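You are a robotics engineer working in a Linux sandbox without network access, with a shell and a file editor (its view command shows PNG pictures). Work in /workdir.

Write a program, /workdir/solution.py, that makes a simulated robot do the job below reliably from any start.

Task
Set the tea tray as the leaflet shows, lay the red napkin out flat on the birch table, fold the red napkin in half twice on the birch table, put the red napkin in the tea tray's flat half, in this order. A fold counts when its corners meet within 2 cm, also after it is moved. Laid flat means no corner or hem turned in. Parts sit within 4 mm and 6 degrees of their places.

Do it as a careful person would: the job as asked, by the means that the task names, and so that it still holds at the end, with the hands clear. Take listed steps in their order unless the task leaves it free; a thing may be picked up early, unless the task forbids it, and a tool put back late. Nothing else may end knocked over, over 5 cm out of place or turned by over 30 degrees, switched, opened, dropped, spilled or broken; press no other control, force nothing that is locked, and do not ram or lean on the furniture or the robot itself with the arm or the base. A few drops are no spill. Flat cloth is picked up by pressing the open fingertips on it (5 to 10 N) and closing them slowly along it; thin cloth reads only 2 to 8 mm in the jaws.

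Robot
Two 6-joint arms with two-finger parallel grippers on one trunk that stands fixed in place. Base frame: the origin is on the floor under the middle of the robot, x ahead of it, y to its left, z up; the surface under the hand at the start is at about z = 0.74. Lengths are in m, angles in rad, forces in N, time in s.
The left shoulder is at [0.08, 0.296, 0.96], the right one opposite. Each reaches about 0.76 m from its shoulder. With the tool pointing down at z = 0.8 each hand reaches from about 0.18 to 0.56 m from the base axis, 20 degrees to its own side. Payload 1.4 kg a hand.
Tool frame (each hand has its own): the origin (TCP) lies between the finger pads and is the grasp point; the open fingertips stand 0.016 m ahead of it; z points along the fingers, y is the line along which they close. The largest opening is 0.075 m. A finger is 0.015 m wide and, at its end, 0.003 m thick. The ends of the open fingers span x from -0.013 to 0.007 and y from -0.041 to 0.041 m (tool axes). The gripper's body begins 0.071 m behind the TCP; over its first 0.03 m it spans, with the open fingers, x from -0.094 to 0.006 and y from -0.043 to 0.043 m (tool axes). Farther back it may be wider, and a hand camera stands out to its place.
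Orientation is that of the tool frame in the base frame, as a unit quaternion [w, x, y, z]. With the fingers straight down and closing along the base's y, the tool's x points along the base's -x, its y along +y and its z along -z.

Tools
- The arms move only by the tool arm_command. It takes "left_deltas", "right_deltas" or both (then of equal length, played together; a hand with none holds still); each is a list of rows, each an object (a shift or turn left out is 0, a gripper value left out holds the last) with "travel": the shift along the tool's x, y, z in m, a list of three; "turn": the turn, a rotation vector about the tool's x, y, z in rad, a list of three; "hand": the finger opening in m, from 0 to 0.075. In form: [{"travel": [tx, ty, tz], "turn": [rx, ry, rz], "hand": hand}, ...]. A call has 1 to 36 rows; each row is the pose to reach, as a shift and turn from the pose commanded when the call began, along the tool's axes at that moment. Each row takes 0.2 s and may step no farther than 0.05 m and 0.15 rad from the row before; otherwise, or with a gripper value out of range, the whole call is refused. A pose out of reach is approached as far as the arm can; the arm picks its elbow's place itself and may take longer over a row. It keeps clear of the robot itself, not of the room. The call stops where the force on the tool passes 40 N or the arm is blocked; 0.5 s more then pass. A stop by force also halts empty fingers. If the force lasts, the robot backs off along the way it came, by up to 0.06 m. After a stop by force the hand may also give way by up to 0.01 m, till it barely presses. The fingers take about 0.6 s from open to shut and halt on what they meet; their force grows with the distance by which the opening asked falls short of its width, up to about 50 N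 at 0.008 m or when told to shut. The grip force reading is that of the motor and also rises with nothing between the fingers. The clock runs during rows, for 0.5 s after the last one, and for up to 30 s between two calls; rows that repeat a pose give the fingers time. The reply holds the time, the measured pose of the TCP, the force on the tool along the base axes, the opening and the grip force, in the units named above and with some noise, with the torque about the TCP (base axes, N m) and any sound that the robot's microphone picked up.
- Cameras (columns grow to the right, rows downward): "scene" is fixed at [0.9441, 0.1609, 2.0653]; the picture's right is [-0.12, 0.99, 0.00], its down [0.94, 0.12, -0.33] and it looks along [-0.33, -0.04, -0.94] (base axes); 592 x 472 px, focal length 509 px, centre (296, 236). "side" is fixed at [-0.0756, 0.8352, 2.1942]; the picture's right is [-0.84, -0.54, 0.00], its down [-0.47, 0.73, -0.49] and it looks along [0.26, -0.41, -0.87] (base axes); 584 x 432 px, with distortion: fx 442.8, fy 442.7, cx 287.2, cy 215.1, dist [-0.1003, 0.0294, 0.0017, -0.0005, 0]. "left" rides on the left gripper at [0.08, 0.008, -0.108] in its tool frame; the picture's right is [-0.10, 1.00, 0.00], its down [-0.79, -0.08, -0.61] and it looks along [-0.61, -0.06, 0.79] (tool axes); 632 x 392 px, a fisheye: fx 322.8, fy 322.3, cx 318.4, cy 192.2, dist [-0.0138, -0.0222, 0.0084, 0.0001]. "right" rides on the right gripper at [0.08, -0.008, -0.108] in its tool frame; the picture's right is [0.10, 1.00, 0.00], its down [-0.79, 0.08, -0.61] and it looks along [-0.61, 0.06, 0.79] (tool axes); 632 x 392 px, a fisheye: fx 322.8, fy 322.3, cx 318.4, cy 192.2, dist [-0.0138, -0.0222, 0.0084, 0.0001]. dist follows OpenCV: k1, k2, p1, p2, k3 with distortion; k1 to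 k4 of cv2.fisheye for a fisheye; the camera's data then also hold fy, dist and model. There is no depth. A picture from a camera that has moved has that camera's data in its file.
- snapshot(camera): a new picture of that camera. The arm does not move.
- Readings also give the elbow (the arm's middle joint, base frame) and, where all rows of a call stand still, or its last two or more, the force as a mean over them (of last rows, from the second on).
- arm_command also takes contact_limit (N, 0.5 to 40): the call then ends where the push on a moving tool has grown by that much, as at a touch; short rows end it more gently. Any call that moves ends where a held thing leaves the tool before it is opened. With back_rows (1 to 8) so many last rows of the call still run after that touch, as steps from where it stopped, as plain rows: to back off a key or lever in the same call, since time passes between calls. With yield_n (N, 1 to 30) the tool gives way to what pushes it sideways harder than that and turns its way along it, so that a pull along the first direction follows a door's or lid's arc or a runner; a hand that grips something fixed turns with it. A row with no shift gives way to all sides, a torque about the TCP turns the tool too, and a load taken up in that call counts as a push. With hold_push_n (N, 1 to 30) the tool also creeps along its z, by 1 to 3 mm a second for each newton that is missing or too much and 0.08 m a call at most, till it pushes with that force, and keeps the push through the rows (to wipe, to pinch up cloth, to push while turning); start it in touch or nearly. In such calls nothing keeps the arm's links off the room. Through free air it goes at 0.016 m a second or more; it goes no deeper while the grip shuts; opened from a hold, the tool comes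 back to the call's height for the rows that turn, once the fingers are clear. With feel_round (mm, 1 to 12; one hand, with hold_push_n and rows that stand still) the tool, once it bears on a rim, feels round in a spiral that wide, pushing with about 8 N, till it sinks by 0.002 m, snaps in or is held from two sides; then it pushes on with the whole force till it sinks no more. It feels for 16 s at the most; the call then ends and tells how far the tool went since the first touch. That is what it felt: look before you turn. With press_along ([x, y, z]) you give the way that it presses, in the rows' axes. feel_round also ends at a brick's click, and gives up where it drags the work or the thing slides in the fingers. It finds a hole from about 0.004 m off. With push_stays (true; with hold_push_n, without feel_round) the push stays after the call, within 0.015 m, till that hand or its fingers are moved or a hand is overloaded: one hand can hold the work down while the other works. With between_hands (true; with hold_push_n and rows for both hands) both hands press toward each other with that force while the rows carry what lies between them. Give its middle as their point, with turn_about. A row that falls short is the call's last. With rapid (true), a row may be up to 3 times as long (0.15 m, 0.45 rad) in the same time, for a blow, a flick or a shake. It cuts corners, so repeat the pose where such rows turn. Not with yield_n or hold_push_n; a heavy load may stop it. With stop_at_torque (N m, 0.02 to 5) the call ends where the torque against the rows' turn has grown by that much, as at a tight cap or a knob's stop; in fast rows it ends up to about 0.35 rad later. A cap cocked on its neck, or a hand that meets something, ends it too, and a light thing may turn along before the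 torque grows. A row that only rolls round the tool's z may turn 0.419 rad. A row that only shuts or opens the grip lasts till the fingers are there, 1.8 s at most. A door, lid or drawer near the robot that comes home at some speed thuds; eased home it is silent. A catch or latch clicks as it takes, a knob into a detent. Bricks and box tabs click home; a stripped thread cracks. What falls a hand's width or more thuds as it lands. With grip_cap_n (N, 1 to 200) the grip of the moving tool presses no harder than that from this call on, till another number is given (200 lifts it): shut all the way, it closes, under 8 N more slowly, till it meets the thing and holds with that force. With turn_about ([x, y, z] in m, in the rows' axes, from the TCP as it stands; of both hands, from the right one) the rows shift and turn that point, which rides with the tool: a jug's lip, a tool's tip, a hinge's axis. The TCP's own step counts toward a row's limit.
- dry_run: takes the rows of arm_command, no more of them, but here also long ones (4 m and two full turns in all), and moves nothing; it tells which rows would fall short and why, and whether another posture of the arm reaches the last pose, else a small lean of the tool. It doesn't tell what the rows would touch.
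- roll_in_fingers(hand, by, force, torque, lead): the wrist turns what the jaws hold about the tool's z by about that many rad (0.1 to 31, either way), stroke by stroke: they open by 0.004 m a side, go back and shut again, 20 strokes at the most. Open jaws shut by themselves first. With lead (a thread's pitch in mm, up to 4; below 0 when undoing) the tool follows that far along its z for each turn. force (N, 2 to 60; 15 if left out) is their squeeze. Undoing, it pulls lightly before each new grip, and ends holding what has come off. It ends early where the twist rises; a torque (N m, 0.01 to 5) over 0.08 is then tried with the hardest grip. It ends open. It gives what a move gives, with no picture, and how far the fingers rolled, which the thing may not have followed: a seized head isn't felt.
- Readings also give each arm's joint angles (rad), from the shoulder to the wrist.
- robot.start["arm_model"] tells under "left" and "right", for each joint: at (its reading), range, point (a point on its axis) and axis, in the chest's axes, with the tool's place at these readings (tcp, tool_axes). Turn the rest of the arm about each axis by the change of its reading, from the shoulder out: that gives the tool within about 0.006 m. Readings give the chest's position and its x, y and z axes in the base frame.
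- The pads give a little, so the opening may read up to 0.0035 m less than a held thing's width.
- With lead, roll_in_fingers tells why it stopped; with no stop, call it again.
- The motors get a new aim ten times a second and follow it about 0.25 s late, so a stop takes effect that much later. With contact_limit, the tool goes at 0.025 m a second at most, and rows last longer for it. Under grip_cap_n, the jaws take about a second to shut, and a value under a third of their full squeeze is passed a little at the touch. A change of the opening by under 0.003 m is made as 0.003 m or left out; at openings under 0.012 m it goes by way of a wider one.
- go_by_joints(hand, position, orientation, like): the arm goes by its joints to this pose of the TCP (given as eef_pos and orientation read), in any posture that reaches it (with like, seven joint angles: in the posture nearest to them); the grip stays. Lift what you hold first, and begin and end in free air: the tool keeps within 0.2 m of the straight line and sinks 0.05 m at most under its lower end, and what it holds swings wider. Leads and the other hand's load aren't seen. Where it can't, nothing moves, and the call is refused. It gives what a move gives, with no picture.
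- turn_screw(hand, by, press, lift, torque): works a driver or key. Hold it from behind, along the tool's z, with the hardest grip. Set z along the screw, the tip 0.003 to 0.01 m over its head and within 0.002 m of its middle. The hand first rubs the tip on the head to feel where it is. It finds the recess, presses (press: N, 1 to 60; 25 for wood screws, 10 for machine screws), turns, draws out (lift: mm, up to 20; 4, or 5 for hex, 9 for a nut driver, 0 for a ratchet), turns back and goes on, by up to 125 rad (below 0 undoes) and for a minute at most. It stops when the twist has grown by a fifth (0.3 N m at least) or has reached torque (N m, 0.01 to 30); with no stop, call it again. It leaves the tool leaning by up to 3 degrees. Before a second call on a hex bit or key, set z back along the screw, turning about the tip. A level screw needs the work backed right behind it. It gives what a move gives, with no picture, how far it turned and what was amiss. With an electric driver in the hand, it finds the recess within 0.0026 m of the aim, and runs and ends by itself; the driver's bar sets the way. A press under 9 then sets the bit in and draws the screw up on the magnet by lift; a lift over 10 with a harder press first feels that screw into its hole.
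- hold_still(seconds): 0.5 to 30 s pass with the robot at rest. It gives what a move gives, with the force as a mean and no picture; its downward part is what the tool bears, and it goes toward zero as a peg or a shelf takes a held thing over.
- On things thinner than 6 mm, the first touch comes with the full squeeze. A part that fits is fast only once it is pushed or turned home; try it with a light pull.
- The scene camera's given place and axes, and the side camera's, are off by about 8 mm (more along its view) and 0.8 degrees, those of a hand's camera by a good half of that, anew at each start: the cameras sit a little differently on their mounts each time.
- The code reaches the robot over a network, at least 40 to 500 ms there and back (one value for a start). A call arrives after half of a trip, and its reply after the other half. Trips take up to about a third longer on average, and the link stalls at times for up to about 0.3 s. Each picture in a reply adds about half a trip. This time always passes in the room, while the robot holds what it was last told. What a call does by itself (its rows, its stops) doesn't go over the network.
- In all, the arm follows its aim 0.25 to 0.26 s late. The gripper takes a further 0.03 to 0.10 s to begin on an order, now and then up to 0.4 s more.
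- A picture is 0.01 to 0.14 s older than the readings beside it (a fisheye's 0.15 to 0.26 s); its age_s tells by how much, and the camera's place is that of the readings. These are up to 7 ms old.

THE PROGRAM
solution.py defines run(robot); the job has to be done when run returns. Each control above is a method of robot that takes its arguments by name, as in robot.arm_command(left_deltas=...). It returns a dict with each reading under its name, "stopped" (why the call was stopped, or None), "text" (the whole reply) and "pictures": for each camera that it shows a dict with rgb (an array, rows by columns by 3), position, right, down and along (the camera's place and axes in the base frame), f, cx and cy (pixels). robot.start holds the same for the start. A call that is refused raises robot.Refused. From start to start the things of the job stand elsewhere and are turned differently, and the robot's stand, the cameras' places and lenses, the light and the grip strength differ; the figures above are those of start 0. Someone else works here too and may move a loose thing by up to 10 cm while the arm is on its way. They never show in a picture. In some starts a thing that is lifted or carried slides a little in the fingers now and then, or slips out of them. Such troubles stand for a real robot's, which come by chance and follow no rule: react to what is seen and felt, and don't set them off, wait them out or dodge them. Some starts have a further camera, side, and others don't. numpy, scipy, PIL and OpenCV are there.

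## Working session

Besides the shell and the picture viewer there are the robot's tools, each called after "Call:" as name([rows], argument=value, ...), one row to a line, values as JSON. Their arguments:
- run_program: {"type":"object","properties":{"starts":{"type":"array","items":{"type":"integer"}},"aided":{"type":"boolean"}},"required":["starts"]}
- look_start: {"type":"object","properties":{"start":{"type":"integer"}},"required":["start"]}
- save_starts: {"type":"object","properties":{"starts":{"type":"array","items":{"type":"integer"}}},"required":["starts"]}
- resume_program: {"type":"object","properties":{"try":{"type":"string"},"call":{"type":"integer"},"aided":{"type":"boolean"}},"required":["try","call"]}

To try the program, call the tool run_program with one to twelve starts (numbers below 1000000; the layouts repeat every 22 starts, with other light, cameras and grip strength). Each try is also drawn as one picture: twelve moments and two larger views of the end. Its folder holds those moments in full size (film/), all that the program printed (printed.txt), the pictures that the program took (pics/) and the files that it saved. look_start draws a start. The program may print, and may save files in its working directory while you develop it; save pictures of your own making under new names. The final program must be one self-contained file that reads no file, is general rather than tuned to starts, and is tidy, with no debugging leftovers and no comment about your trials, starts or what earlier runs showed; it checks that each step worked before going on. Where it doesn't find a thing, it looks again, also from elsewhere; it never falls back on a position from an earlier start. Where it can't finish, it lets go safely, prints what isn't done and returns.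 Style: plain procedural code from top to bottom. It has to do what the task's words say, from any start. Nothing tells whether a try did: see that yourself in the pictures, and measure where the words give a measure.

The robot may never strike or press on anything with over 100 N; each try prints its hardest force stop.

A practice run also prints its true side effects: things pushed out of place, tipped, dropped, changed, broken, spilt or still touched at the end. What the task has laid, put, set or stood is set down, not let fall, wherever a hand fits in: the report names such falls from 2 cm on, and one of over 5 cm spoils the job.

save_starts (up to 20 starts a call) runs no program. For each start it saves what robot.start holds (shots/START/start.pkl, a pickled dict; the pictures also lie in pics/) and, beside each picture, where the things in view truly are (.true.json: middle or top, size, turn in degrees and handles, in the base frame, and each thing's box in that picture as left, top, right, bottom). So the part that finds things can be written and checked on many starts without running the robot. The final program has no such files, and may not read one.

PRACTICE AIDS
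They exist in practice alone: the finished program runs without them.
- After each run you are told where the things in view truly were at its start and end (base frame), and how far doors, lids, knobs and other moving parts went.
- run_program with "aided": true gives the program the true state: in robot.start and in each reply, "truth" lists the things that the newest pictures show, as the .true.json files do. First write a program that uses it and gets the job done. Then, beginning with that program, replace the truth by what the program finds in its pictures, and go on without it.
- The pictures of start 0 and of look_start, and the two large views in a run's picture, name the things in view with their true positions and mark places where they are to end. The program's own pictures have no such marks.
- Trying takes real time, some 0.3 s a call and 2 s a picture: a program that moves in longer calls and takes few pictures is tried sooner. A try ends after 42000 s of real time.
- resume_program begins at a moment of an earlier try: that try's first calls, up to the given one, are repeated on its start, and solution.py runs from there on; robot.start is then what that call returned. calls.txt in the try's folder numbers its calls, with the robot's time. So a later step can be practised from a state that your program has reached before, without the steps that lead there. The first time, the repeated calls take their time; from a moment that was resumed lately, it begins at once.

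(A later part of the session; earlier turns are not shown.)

View /workdir/v/sheet0.png

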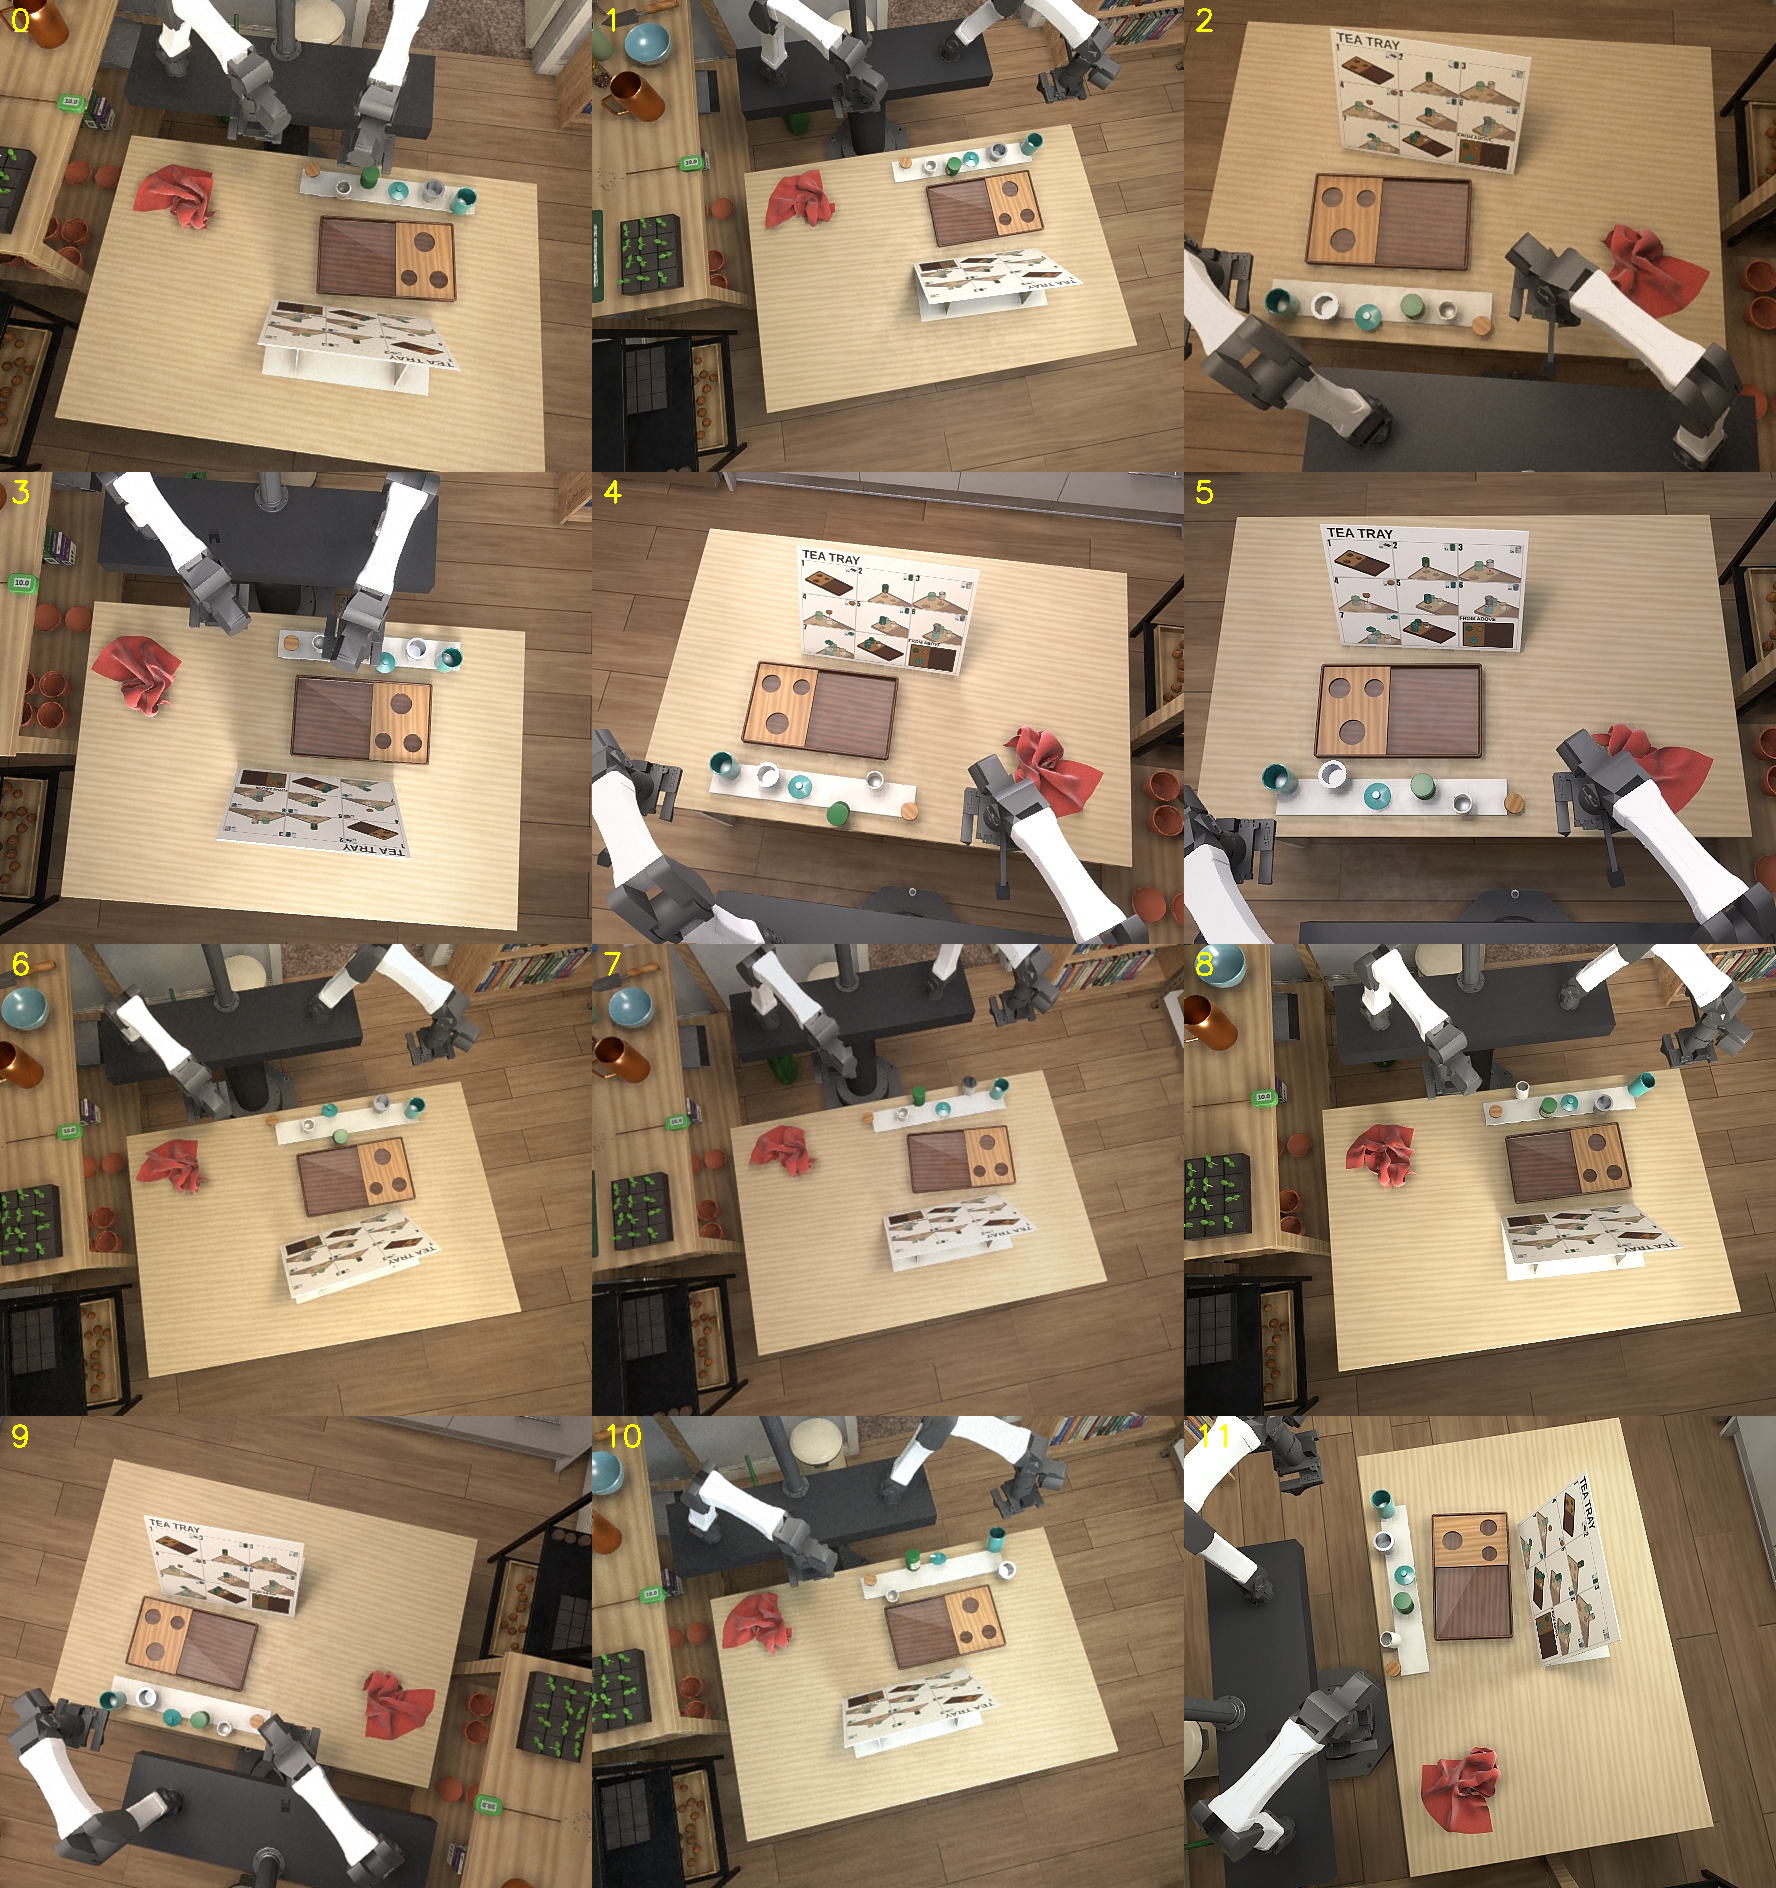

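View /workdir/v/sheet1.png

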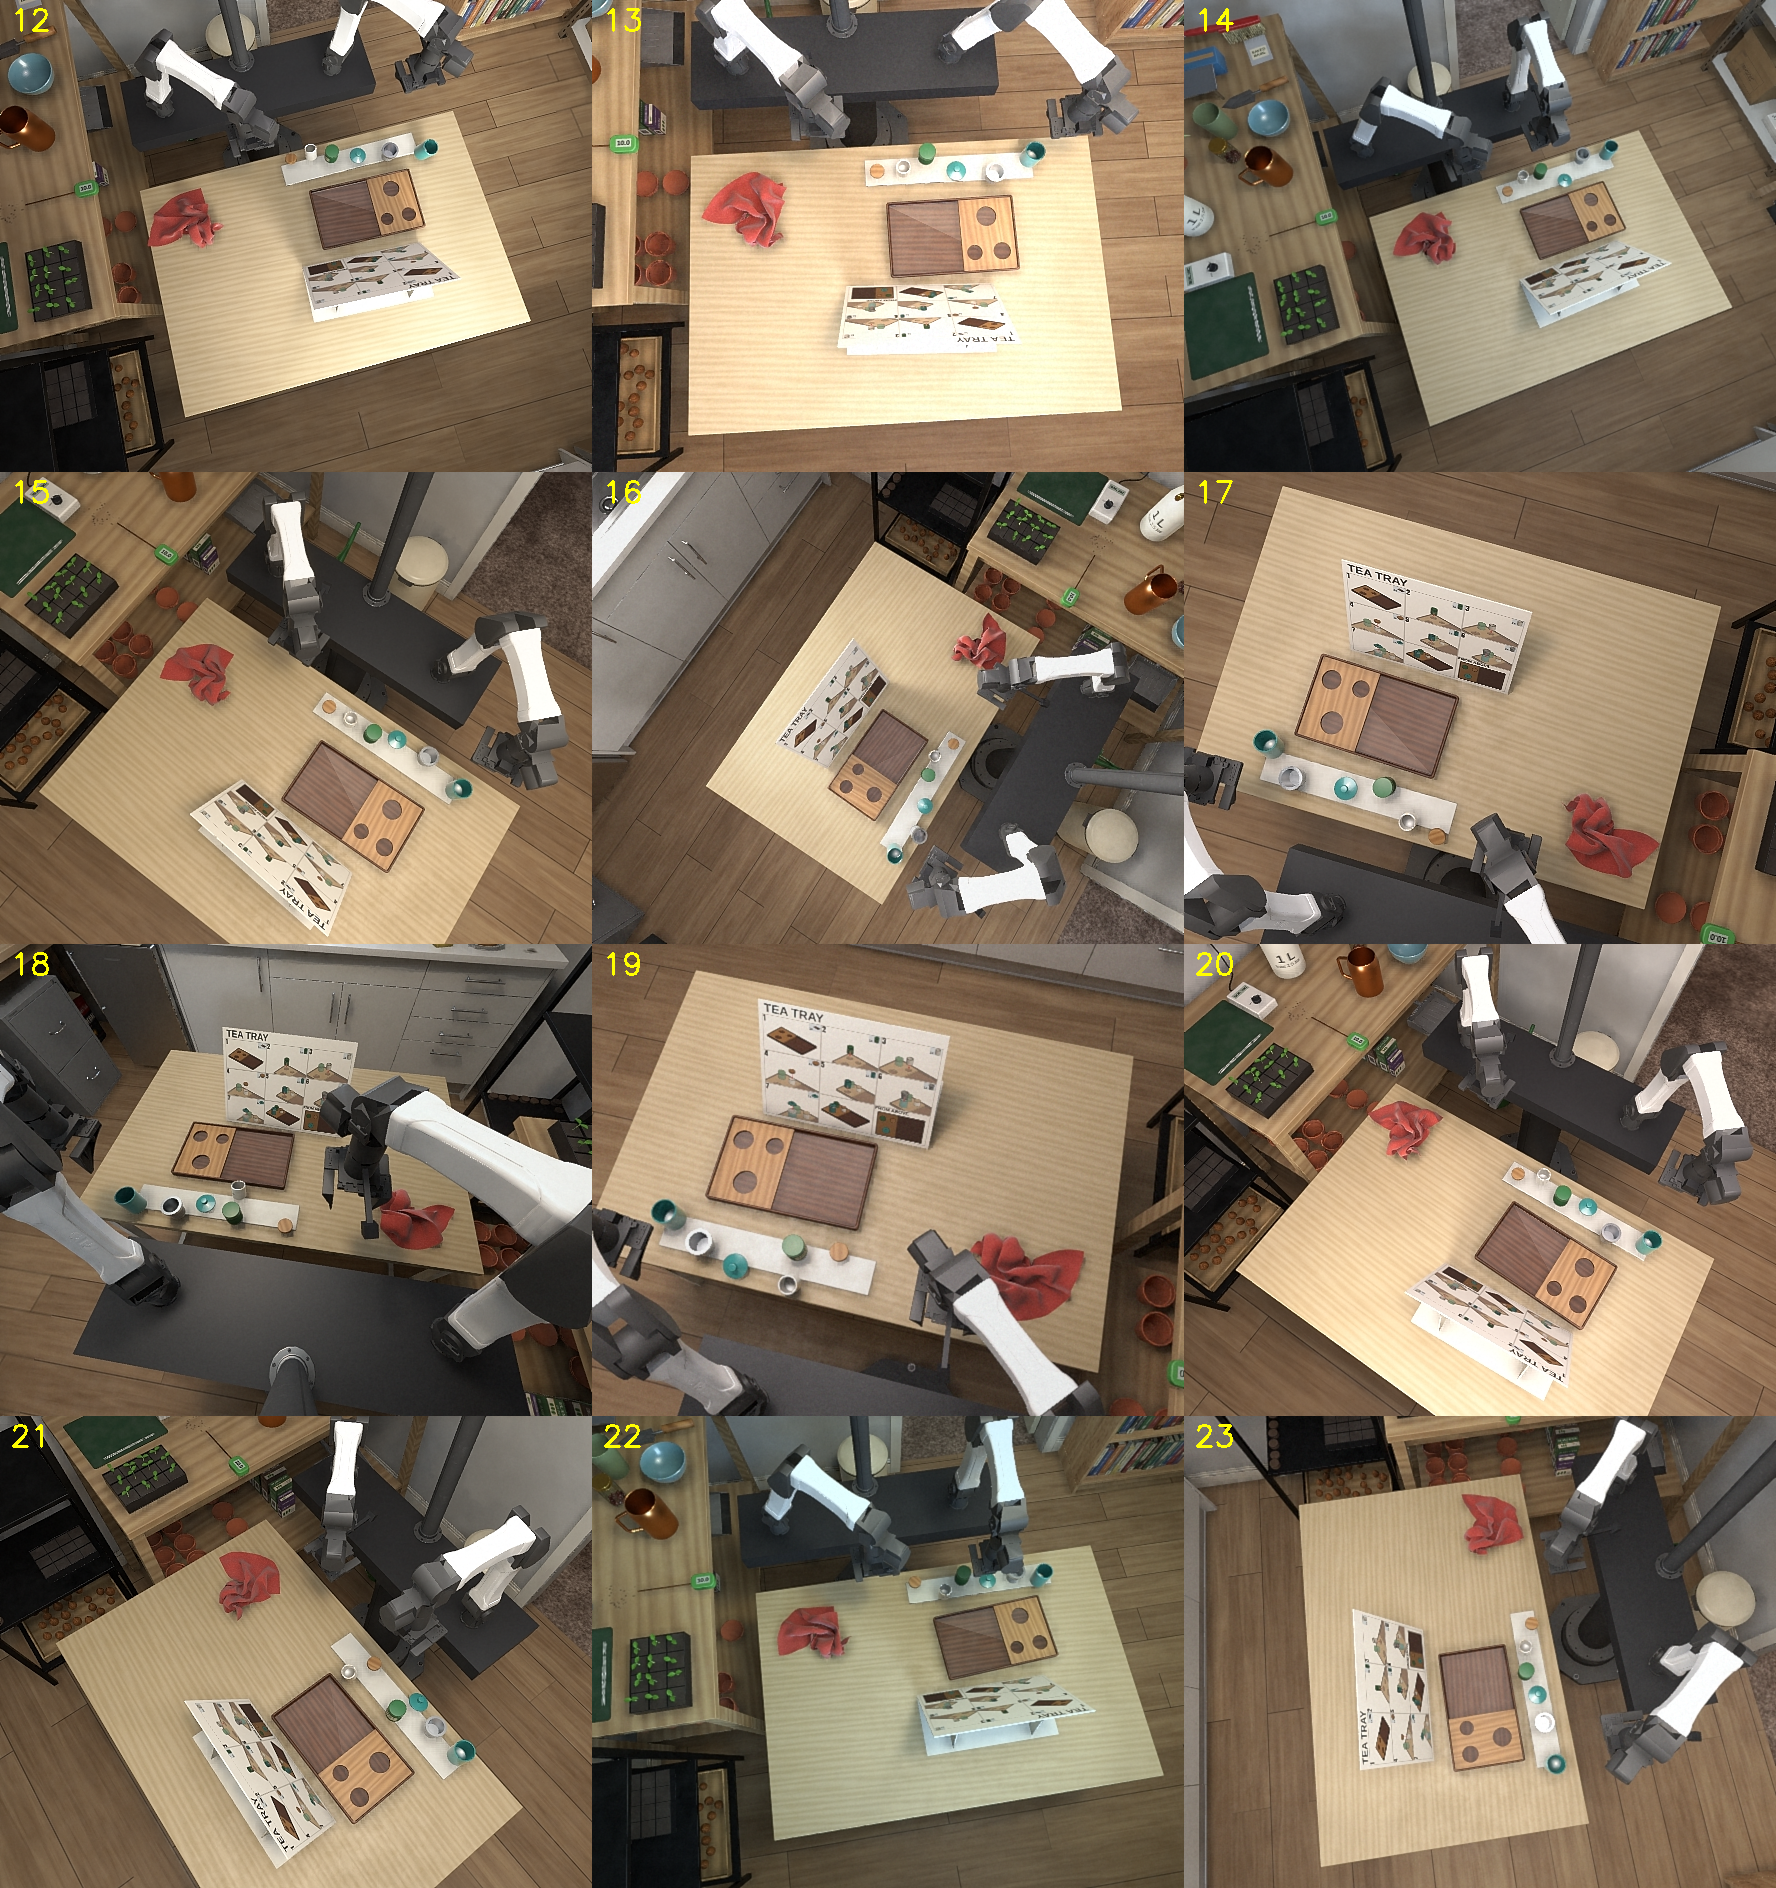

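```bash
cd /workdir; python3 -c "
import json,glob,pickle
for i in range(40):
    th={}
    for f in glob.glob(f'shots/{i}/pics/*.true.json'):
        for t in json.load(open(f))['things']: th[t['name']]=t
    s=pickle.load(open(f'shots/{i}/start.pkl','rb'))
    if i<24:
      print(i,list(s['pictures']),s['left_eef_pos'],s['right_eef_pos'],s['chest position'])
      print('   ',' | '.join(f\"{n.replace('tea ','').replace('wooden ','')} {t.get('centre',t.get('top'))} {t.get('yaw','')}\" for n,t in th.items() if n in('wooden tea tray','red napkin','drying board','birch table','tea cup')).replace(', ',','))
    print(i,sorted(th), th['red napkin'].get('lies_open')) if i in (1,2) or len(th)!=11 else None
"
```

```text
0 ['scene', 'right', 'left', 'side'] [0.3086, 0.2494, 0.9566] [0.2727, -0.0147, 0.9843] [-0.0001, 0.0001, 0.9601]
    tray [0.516,0.351,0.751] -86.0 | cup [0.338,0.543,0.784] 59.0 | red napkin [0.42,-0.223,0.756]  | birch table [0.63,0.17,0.74] -90.0 | drying board [0.315,0.34,0.744] -90.0
1 ['scene', 'right', 'left', 'side'] [0.284, 0.5699, 0.9569] [0.265, -0.0636, 1.0013] [-0.0001, -0.0, 0.96]
    tray [0.597,0.328,0.751] -90.0 | cup [0.407,0.533,0.784] 14.0 | red napkin [0.475,-0.276,0.756]  | birch table [0.73,0.12,0.74] -90.0 | drying board [0.415,0.29,0.744] -90.0
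1 ['birch table', 'cup lid', 'drying board', 'mint tea tin', 'red napkin', 'sugar pot', 'sugar pot lid', 'tea cup', 'tea infuser', "tea tray's flat half", 'wooden tea tray'] 0.36
2 ['scene', 'right', 'left', 'side'] [0.2522, 0.5926, 0.9563] [0.2732, -0.0107, 0.9577] [0.0001, 0.0, 0.9599]
    tray [0.506,0.338,0.751] -89.0 | cup [0.294,0.544,0.784] 162.0 | red napkin [0.441,-0.239,0.758]  | birch table [0.63,0.17,0.74] -90.0 | drying board [0.315,0.34,0.744] -90.0
2 ['birch table', 'cup lid', 'drying board', 'mint tea tin', 'red napkin', 'sugar pot', 'sugar pot lid', 'tea cup', 'tea infuser', "tea tray's flat half", 'wooden tea tray'] 0.37
3 ['scene', 'right', 'left', 'side'] [0.327, 0.2227, 0.9827] [0.2645, -0.0751, 0.9855] [-0.0001, 0.0001, 0.96]
    tray [0.51,0.28,0.751] -90.0 | cup [0.337,0.496,0.784] 13.0 | red napkin [0.444,-0.316,0.758]  | birch table [0.63,0.12,0.74] -90.0 | drying board [0.315,0.29,0.744] -90.0
4 ['scene', 'right', 'left', 'side'] [0.2906, 0.5626, 0.9567] [0.3167, -0.1055, 0.9573] [-0.0002, 0.0, 0.96]
    tray [0.618,0.302,0.751] -90.0 | cup [0.437,0.5,0.784] 177.0 | red napkin [0.54,-0.257,0.759]  | birch table [0.73,0.12,0.74] -90.0 | drying board [0.415,0.29,0.744] -90.0
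5 ['scene', 'right', 'left', 'side'] [0.2367, 0.4882, 0.9974] [0.3218, -0.0936, 0.9569] [0.0001, 0.0002, 0.9601]
    tray [0.61,0.28,0.751] -90.0 | cup [0.445,0.522,0.784] 81.0 | red napkin [0.483,-0.246,0.756]  | birch table [0.73,0.12,0.74] -90.0 | drying board [0.415,0.29,0.744] -90.0
6 ['scene', 'right', 'left', 'side'] [0.2676, 0.5813, 0.9568] [0.3238, -0.0821, 0.9572] [0.0002, 0.0001, 0.96]
    tray [0.61,0.33,0.751] -90.0 | cup [0.418,0.569,0.784] 83.0 | red napkin [0.483,-0.254,0.759]  | birch table [0.73,0.17,0.74] -90.0 | drying board [0.415,0.34,0.744] -90.0
7 ['scene', 'right', 'left', 'side'] [0.2506, 0.476, 0.9905] [0.3189, -0.0997, 0.957] [0.0, 0.0001, 0.96]
    tray [0.664,0.275,0.751] -96.0 | cup [0.444,0.467,0.784] -176.0 | red napkin [0.521,-0.326,0.76]  | birch table [0.78,0.07,0.74] -90.0 | drying board [0.465,0.24,0.744] -90.0
8 ['scene', 'right', 'left', 'side'] [0.3114, 0.5403, 0.9571] [0.3165, -0.1074, 0.9796] [0.0001, 0.0001, 0.9601]
    tray [0.56,0.23,0.751] -90.0 | cup [0.343,0.505,0.781] -78.0 | red napkin [0.475,-0.334,0.758]  | birch table [0.68,0.07,0.74] -90.0 | drying board [0.365,0.24,0.744] -90.0
9 ['scene', 'right', 'left', 'side'] [0.1997, 0.5216, 0.9891] [0.2728, 0.0035, 0.9582] [0.0001, -0.0, 0.9599]
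    tray [0.502,0.376,0.751] -91.0 | cup [0.284,0.558,0.784] 169.0 | red napkin [0.469,-0.254,0.758]  | birch table [0.63,0.17,0.74] -90.0 | drying board [0.315,0.34,0.744] -90.0
10 ['scene', 'right', 'left', 'side'] [0.217, 0.6155, 0.9566] [0.2732, 0.005, 0.9576] [0.0, -0.0001, 0.96]
    tray [0.51,0.38,0.751] -90.0 | cup [0.261,0.623,0.781] 161.0 | red napkin [0.37,-0.21,0.757]  | birch table [0.63,0.22,0.74] -90.0 | drying board [0.315,0.39,0.744] -90.0
11 ['scene', 'right', 'left', 'side'] [0.2327, 0.491, 1.029] [0.2599, -0.0837, 1.0206] [0.0, -0.0001, 0.9599]
    tray [0.612,0.294,0.751] -97.0 | cup [0.397,0.529,0.784] -122.0 | red napkin [0.515,-0.267,0.757]  | birch table [0.73,0.12,0.74] -90.0 | drying board [0.415,0.29,0.744] -90.0
12 ['scene', 'right', 'left', 'side'] [0.2291, 0.4945, 1.0141] [0.2717, -0.0397, 0.9569] [0.0002, -0.0001, 0.9599]
    tray [0.563,0.294,0.751] -92.0 | cup [0.416,0.553,0.781] -53.0 | red napkin [0.453,-0.321,0.757]  | birch table [0.68,0.12,0.74] -90.0 | drying board [0.365,0.29,0.744] -90.0
13 ['scene', 'right', 'left', 'side'] [0.2877, 0.5679, 0.9564] [0.2692, -0.051, 0.996] [-0.0001, 0.0, 0.9599]
    tray [0.569,0.284,0.751] -89.0 | cup [0.348,0.529,0.784] -12.0 | red napkin [0.477,-0.283,0.757]  | birch table [0.68,0.12,0.74] -90.0 | drying board [0.365,0.29,0.744] -90.0
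14 ['scene', 'right', 'left', 'side'] [0.2623, 0.2979, 0.9899] [0.2729, 0.0077, 0.9575] [0.0001, 0.0, 0.96]
    tray [0.56,0.38,0.751] -90.0 | cup [0.343,0.626,0.784] -107.0 | red napkin [0.46,-0.17,0.758]  | birch table [0.68,0.22,0.74] -90.0 | drying board [0.365,0.39,0.744] -90.0
15 ['scene', 'right', 'left', 'side'] [0.2265, 0.5028, 1.0017] [0.267, -0.0654, 1.0083] [-0.0, 0.0001, 0.9599]
    tray [0.521,0.302,0.751] -89.0 | cup [0.311,0.53,0.784] -168.0 | red napkin [0.459,-0.304,0.758]  | birch table [0.63,0.12,0.74] -90.0 | drying board [0.315,0.29,0.744] -90.0
16 ['scene', 'right', 'left', 'side'] [0.2105, 0.5133, 0.9917] [0.3264, -0.0752, 0.957] [0.0002, 0.0002, 0.96]
    tray [0.567,0.345,0.751] -92.0 | cup [0.346,0.582,0.784] 21.0 | red napkin [0.479,-0.256,0.761]  | birch table [0.68,0.17,0.74] -90.0 | drying board [0.365,0.34,0.744] -90.0
17 ['scene', 'right', 'left', 'side'] [0.2478, 0.5947, 0.9566] [0.2719, -0.0379, 0.9568] [0.0, -0.0, 0.9599]
    tray [0.512,0.348,0.751] -92.0 | cup [0.369,0.578,0.781] 4.0 | red napkin [0.385,-0.263,0.759]  | birch table [0.63,0.17,0.74] -90.0 | drying board [0.315,0.34,0.744] -90.0
18 ['scene', 'right', 'left', 'side'] [0.2834, 0.5704, 0.957] [0.2613, -0.0777, 0.9868] [0.0, -0.0001, 0.9599]
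    tray [0.51,0.28,0.751] -90.0 | cup [0.28,0.523,0.784] -36.0 | red napkin [0.372,-0.265,0.76]  | birch table [0.63,0.12,0.74] -90.0 | drying board [0.315,0.29,0.744] -90.0
19 ['scene', 'right', 'left', 'side'] [0.2306, 0.6105, 0.9578] [0.2724, -0.0146, 0.9575] [0.0001, 0.0001, 0.96]
    tray [0.569,0.386,0.751] -89.0 | cup [0.392,0.622,0.784] 116.0 | red napkin [0.453,-0.169,0.757]  | birch table [0.68,0.22,0.74] -90.0 | drying board [0.365,0.39,0.744] -90.0
20 ['scene', 'right', 'left', 'side'] [0.2299, 0.4961, 1.013] [0.2609, -0.0801, 0.9943] [-0.0, -0.0001, 0.96]
    tray [0.568,0.291,0.751] -92.0 | cup [0.363,0.521,0.784] 32.0 | red napkin [0.426,-0.322,0.758]  | birch table [0.68,0.12,0.74] -90.0 | drying board [0.365,0.29,0.744] -90.0
21 ['scene', 'right', 'left', 'side'] [0.2897, 0.2716, 1.0248] [0.273, -0.0262, 0.9571] [-0.0, 0.0, 0.9599]
    tray [0.569,0.347,0.751] -89.0 | cup [0.331,0.563,0.784] 162.0 | red napkin [0.498,-0.238,0.756]  | birch table [0.68,0.17,0.74] -90.0 | drying board [0.365,0.34,0.744] -90.0
22 ['scene', 'right', 'left', 'side'] [0.3226, 0.3182, 0.9566] [0.2741, -0.0122, 0.9572] [0.0, 0.0001, 0.9601]
    tray [0.516,0.351,0.751] -86.0 | cup [0.338,0.543,0.784] 59.0 | red napkin [0.42,-0.223,0.756]  | birch table [0.63,0.17,0.74] -90.0 | drying board [0.315,0.34,0.744] -90.0
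23 ['scene', 'right', 'left', 'side'] [0.2286, 0.4942, 1.0145] [0.2721, -0.0362, 0.957] [-0.0001, 0.0, 0.9599]
    tray [0.597,0.328,0.751] -90.0 | cup [0.407,0.533,0.784] 14.0 | red napkin [0.475,-0.276,0.756]  | birch table [0.73,0.12,0.74] -90.0 | drying board [0.415,0.29,0.744] -90.0
37 ['birch table', 'cup lid', 'drying board', 'mint tea tin', 'red napkin', 'sugar pot', 'sugar pot lid', 'tea cup', 'tea infuser', 'tea tray leaflet', "tea tray's flat half", 'wooden tea tray'] 0.34
39 ['birch table', 'cup lid', 'drying board', 'mint tea tin', 'red napkin', 'sugar pot', 'sugar pot lid', 'tea cup', 'tea infuser', 'tea tray leaflet', "tea tray's flat half", 'wooden tea tray'] 0.3
```

```bash
cd /workdir; python3 -c "
import pickle,cv2,numpy as np
s=pickle.load(open('shots/5/start.pkl','rb'))
im=s['pictures']['scene']['rgb'][40:360,60:360,::-1]
cv2.imwrite('v/a.png',cv2.resize(im,None,fx=4,fy=4,interpolation=cv2.INTER_CUBIC))
"
python3 -c "
import json,glob,pickle
for i in range(22):
    th={}
    for f in glob.glob(f'shots/{i}/pics/*.true.json'):
        for t in json.load(open(f))['things']: th[t['name']]=t
    b=th['drying board']['centre']
    print(i,' | '.join(f\"{n[:9]} {th[n]['centre'][0]-b[0]:.3f},{th[n]['centre'][1]-b[1]:.3f},{th[n]['foot_top_z'][0]} t{th[n]['tilt']}\" for n in ['tea cup','tea infuser','cup lid','mint tea tin','sugar pot','sugar pot lid']))
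    print('     ',th['red napkin']['own_corners'],th['red napkin']['top_z'],th['red napkin']['lies_open'])
"; grep -o '{"name": "tea tray leaflet[^}]*}' shots/37/pics/*.true.json
```

```text
0 tea cup 0.023,0.203,0.748 t0 | tea infus 0.000,0.120,0.748 t0 | cup lid 0.000,0.030,0.748 t0 | mint tea  -0.021,-0.057,0.748 t0 | sugar pot 0.026,-0.127,0.748 t0 | sugar pot -0.030,-0.219,0.748 t0
      [[0.445, -0.117, 0.765], [0.452, -0.228, 0.741], [0.47, -0.364, 0.75], [0.321, -0.165, 0.741]] 0.794 0.35
1 tea cup -0.008,0.243,0.748 t0 | tea infus 0.000,0.120,0.748 t0 | cup lid 0.000,0.030,0.748 t0 | mint tea  0.026,-0.044,0.748 t0 | sugar pot 0.014,-0.122,0.748 t0 | sugar pot -0.023,-0.201,0.748 t0
      [[0.496, -0.175, 0.761], [0.502, -0.27, 0.741], [0.552, -0.415, 0.761], [0.412, -0.248, 0.741]] 0.789 0.36
2 tea cup -0.021,0.204,0.748 t0 | tea infus -0.022,0.109,0.748 t0 | cup lid -0.034,0.022,0.748 t0 | mint tea  -0.009,-0.078,0.748 t0 | sugar pot -0.012,-0.153,0.748 t0 | sugar pot -0.038,-0.229,0.748 t0
      [[0.493, -0.146, 0.749], [0.486, -0.255, 0.741], [0.436, -0.402, 0.741], [0.358, -0.151, 0.741]] 0.809 0.37
3 tea cup 0.022,0.206,0.748 t0 | tea infus 0.000,0.120,0.748 t0 | cup lid 0.035,0.043,0.748 t0 | mint tea  0.000,-0.056,0.748 t0 | sugar pot 0.000,-0.136,0.748 t0 | sugar pot 0.000,-0.213,0.748 t0
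      [[0.508, -0.225, 0.765], [0.483, -0.339, 0.741], [0.423, -0.467, 0.741], [0.383, -0.219, 0.741]] 0.796 0.35
4 tea cup 0.022,0.210,0.748 t0 | tea infus 0.012,0.105,0.748 t0 | cup lid 0.000,0.030,0.748 t0 | mint tea  -0.052,-0.074,0.739 t17 | sugar pot 0.033,-0.148,0.748 t0 | sugar pot -0.025,-0.239,0.748 t0
      [[0.582, -0.157, 0.756], [0.591, -0.281, 0.741], [0.547, -0.413, 0.741], [0.438, -0.173, 0.741]] 0.797 0.37
5 tea cup 0.030,0.232,0.748 t0 | tea infus 0.039,0.119,0.748 t0 | cup lid 0.000,0.030,0.748 t0 | mint tea  0.016,-0.071,0.748 t0 | sugar pot -0.020,-0.154,0.748 t0 | sugar pot -0.016,-0.262,0.736 t18
      [[0.554, -0.147, 0.747], [0.507, -0.269, 0.74], [0.499, -0.416, 0.741], [0.391, -0.176, 0.741]] 0.794 0.38
6 tea cup 0.003,0.229,0.748 t0 | tea infus -0.032,0.122,0.748 t0 | cup lid -0.053,-0.052,0.734 t16 | mint tea  0.054,-0.037,0.739 t15 | sugar pot 0.000,-0.136,0.748 t0 | sugar pot -0.048,-0.255,0.735 t22
      [[0.546, -0.15, 0.754], [0.512, -0.265, 0.741], [0.498, -0.401, 0.766], [0.389, -0.182, 0.741]] 0.795 0.32
7 tea cup -0.021,0.227,0.748 t0 | tea infus -0.059,0.126,0.736 t14 | cup lid 0.003,0.016,0.748 t0 | mint tea  -0.055,-0.065,0.737 t15 | sugar pot 0.000,-0.136,0.748 t0 | sugar pot -0.017,-0.261,0.738 t19
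      [[0.564, -0.221, 0.749], [0.545, -0.319, 0.741], [0.541, -0.467, 0.778], [0.465, -0.267, 0.741]] 0.794 0.32
8 tea cup -0.022,0.265,0.738 t16 | tea infus 0.030,0.126,0.748 t0 | cup lid 0.000,0.030,0.748 t0 | mint tea  0.016,-0.048,0.748 t0 | sugar pot -0.057,-0.118,0.739 t15 | sugar pot 0.000,-0.213,0.748 t0
      [[0.541, -0.241, 0.759], [0.506, -0.34, 0.74], [0.488, -0.467, 0.741], [0.382, -0.24, 0.741]] 0.801 0.34
9 tea cup -0.031,0.218,0.748 t0 | tea infus 0.000,0.120,0.748 t0 | cup lid -0.049,0.042,0.736 t20 | mint tea  -0.030,-0.048,0.748 t0 | sugar pot -0.039,-0.125,0.748 t0 | sugar pot 0.000,-0.213,0.748 t0
      [[0.477, -0.165, 0.764], [0.503, -0.249, 0.741], [0.53, -0.391, 0.741], [0.34, -0.208, 0.741]] 0.795 0.36
10 tea cup -0.054,0.233,0.737 t16 | tea infus 0.056,0.236,0.736 t15 | cup lid -0.048,0.030,0.732 t22 | mint tea  -0.050,-0.060,0.737 t20 | sugar pot 0.053,-0.157,0.738 t19 | sugar pot -0.021,-0.216,0.748 t0
      [[0.397, -0.118, 0.757], [0.402, -0.218, 0.741], [0.412, -0.364, 0.741], [0.248, -0.178, 0.741]] 0.793 0.37
11 tea cup -0.018,0.239,0.748 t0 | tea infus -0.030,0.124,0.748 t0 | cup lid 0.010,0.032,0.748 t0 | mint tea  0.000,-0.056,0.748 t0 | sugar pot -0.050,-0.149,0.736 t25 | sugar pot -0.054,-0.228,0.736 t17
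      [[0.525, -0.187, 0.763], [0.565, -0.271, 0.741], [0.558, -0.402, 0.741], [0.401, -0.204, 0.741]] 0.793 0.37
12 tea cup 0.051,0.263,0.738 t14 | tea infus 0.026,0.135,0.748 t0 | cup lid 0.000,0.030,0.748 t0 | mint tea  -0.023,-0.064,0.748 t0 | sugar pot -0.052,-0.133,0.738 t20 | sugar pot -0.050,-0.207,0.736 t21
      [[0.495, -0.205, 0.766], [0.474, -0.309, 0.741], [0.489, -0.489, 0.741], [0.329, -0.26, 0.741]] 0.796 0.38
13 tea cup -0.017,0.239,0.748 t0 | tea infus 0.032,0.126,0.748 t0 | cup lid 0.010,0.020,0.748 t0 | mint tea  -0.038,-0.066,0.748 t0 | sugar pot 0.000,-0.136,0.748 t0 | sugar pot 0.000,-0.213,0.748 t0
      [[0.556, -0.195, 0.752], [0.523, -0.302, 0.741], [0.476, -0.438, 0.761], [0.38, -0.205, 0.741]] 0.795 0.37
14 tea cup -0.022,0.236,0.748 t0 | tea infus -0.036,0.124,0.748 t0 | cup lid 0.031,0.026,0.748 t0 | mint tea  -0.030,-0.062,0.748 t0 | sugar pot -0.032,-0.136,0.748 t0 | sugar pot 0.000,-0.213,0.748 t0
      [[0.498, -0.087, 0.764], [0.492, -0.185, 0.741], [0.463, -0.328, 0.763], [0.351, -0.099, 0.741]] 0.797 0.37
15 tea cup -0.004,0.240,0.748 t0 | tea infus -0.035,0.117,0.748 t0 | cup lid -0.036,0.016,0.748 t0 | mint tea  0.000,-0.056,0.748 t0 | sugar pot 0.000,-0.136,0.748 t0 | sugar pot 0.000,-0.213,0.748 t0
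      [[0.457, -0.199, 0.761], [0.507, -0.289, 0.741], [0.547, -0.42, 0.741], [0.343, -0.276, 0.741]] 0.799 0.34
16 tea cup -0.019,0.242,0.748 t0 | tea infus -0.056,0.142,0.736 t15 | cup lid -0.030,0.043,0.748 t0 | mint tea  0.024,-0.060,0.748 t0 | sugar pot 0.039,-0.133,0.748 t0 | sugar pot 0.000,-0.213,0.748 t0
      [[0.551, -0.165, 0.753], [0.498, -0.248, 0.741], [0.519, -0.4, 0.768], [0.386, -0.196, 0.741]] 0.799 0.32
17 tea cup 0.054,0.238,0.739 t16 | tea infus -0.007,0.157,0.748 t0 | cup lid 0.000,0.030,0.748 t0 | mint tea  0.033,-0.066,0.748 t0 | sugar pot -0.032,-0.145,0.748 t0 | sugar pot -0.049,-0.223,0.735 t21
      [[0.43, -0.159, 0.754], [0.407, -0.272, 0.741], [0.399, -0.417, 0.764], [0.332, -0.197, 0.741]] 0.796 0.3
18 tea cup -0.035,0.233,0.748 t0 | tea infus -0.038,0.105,0.748 t0 | cup lid 0.000,0.030,0.748 t0 | mint tea  -0.028,-0.066,0.748 t0 | sugar pot 0.051,-0.061,0.737 t20 | sugar pot -0.036,-0.218,0.748 t0
      [[0.409, -0.164, 0.755], [0.388, -0.268, 0.741], [0.401, -0.412, 0.77], [0.314, -0.208, 0.741]] 0.796 0.3
19 tea cup 0.027,0.232,0.748 t0 | tea infus -0.018,0.140,0.748 t0 | cup lid -0.048,0.058,0.736 t21 | mint tea  0.021,-0.067,0.748 t0 | sugar pot -0.057,-0.076,0.737 t15 | sugar pot 0.038,-0.163,0.748 t0
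      [[0.474, -0.061, 0.75], [0.472, -0.166, 0.74], [0.53, -0.309, 0.767], [0.334, -0.137, 0.741]] 0.801 0.35
20 tea cup -0.002,0.231,0.748 t0 | tea infus 0.034,0.123,0.748 t0 | cup lid -0.021,0.029,0.748 t0 | mint tea  0.000,-0.056,0.748 t0 | sugar pot -0.029,-0.138,0.748 t0 | sugar pot 0.000,-0.213,0.748 t0
      [[0.483, -0.221, 0.753], [0.465, -0.342, 0.741], [0.438, -0.483, 0.743], [0.309, -0.253, 0.741]] 0.798 0.35
21 tea cup -0.034,0.223,0.748 t0 | tea infus -0.026,0.129,0.748 t0 | cup lid -0.054,0.045,0.736 t16 | mint tea  0.026,0.028,0.748 t0 | sugar pot 0.054,-0.142,0.738 t18 | sugar pot -0.025,-0.122,0.748 t0
      [[0.586, -0.15, 0.751], [0.523, -0.23, 0.741], [0.501, -0.39, 0.741], [0.418, -0.155, 0.741]] 0.793 0.36
shots/37/pics/000_left.true.json:{"name": "tea tray leaflet", "centre": [0.763, 0.192, 0.873], "size": [0.42, 0.193, 0.265], "yaw": -94.0, "tilt": 0, "foot_top_z": [0.74, 1.005], "box": [134, 240, 442, 426]}
shots/37/pics/000_right.true.json:{"name": "tea tray leaflet", "centre": [0.763, 0.192, 0.873], "size": [0.42, 0.193, 0.265], "yaw": -94.0, "tilt": 0, "foot_top_z": [0.74, 1.005], "box": [316, 252, 545, 438]}
shots/37/pics/000_scene.true.json:{"name": "tea tray leaflet", "centre": [0.763, 0.192, 0.873], "size": [0.42, 0.193, 0.265], "yaw": -94.0, "tilt": 0, "foot_top_z": [0.74, 1.005], "box": [298, 53, 418, 238]}
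shots/37/pics/000_side.true.json:{"name": "tea tray leaflet", "centre": [0.763, 0.192, 0.873], "size": [0.42, 0.193, 0.265], "yaw": -94.0, "tilt": 0, "foot_top_z": [0.74, 1.005], "box": [136, 102, 244, 225]}
```

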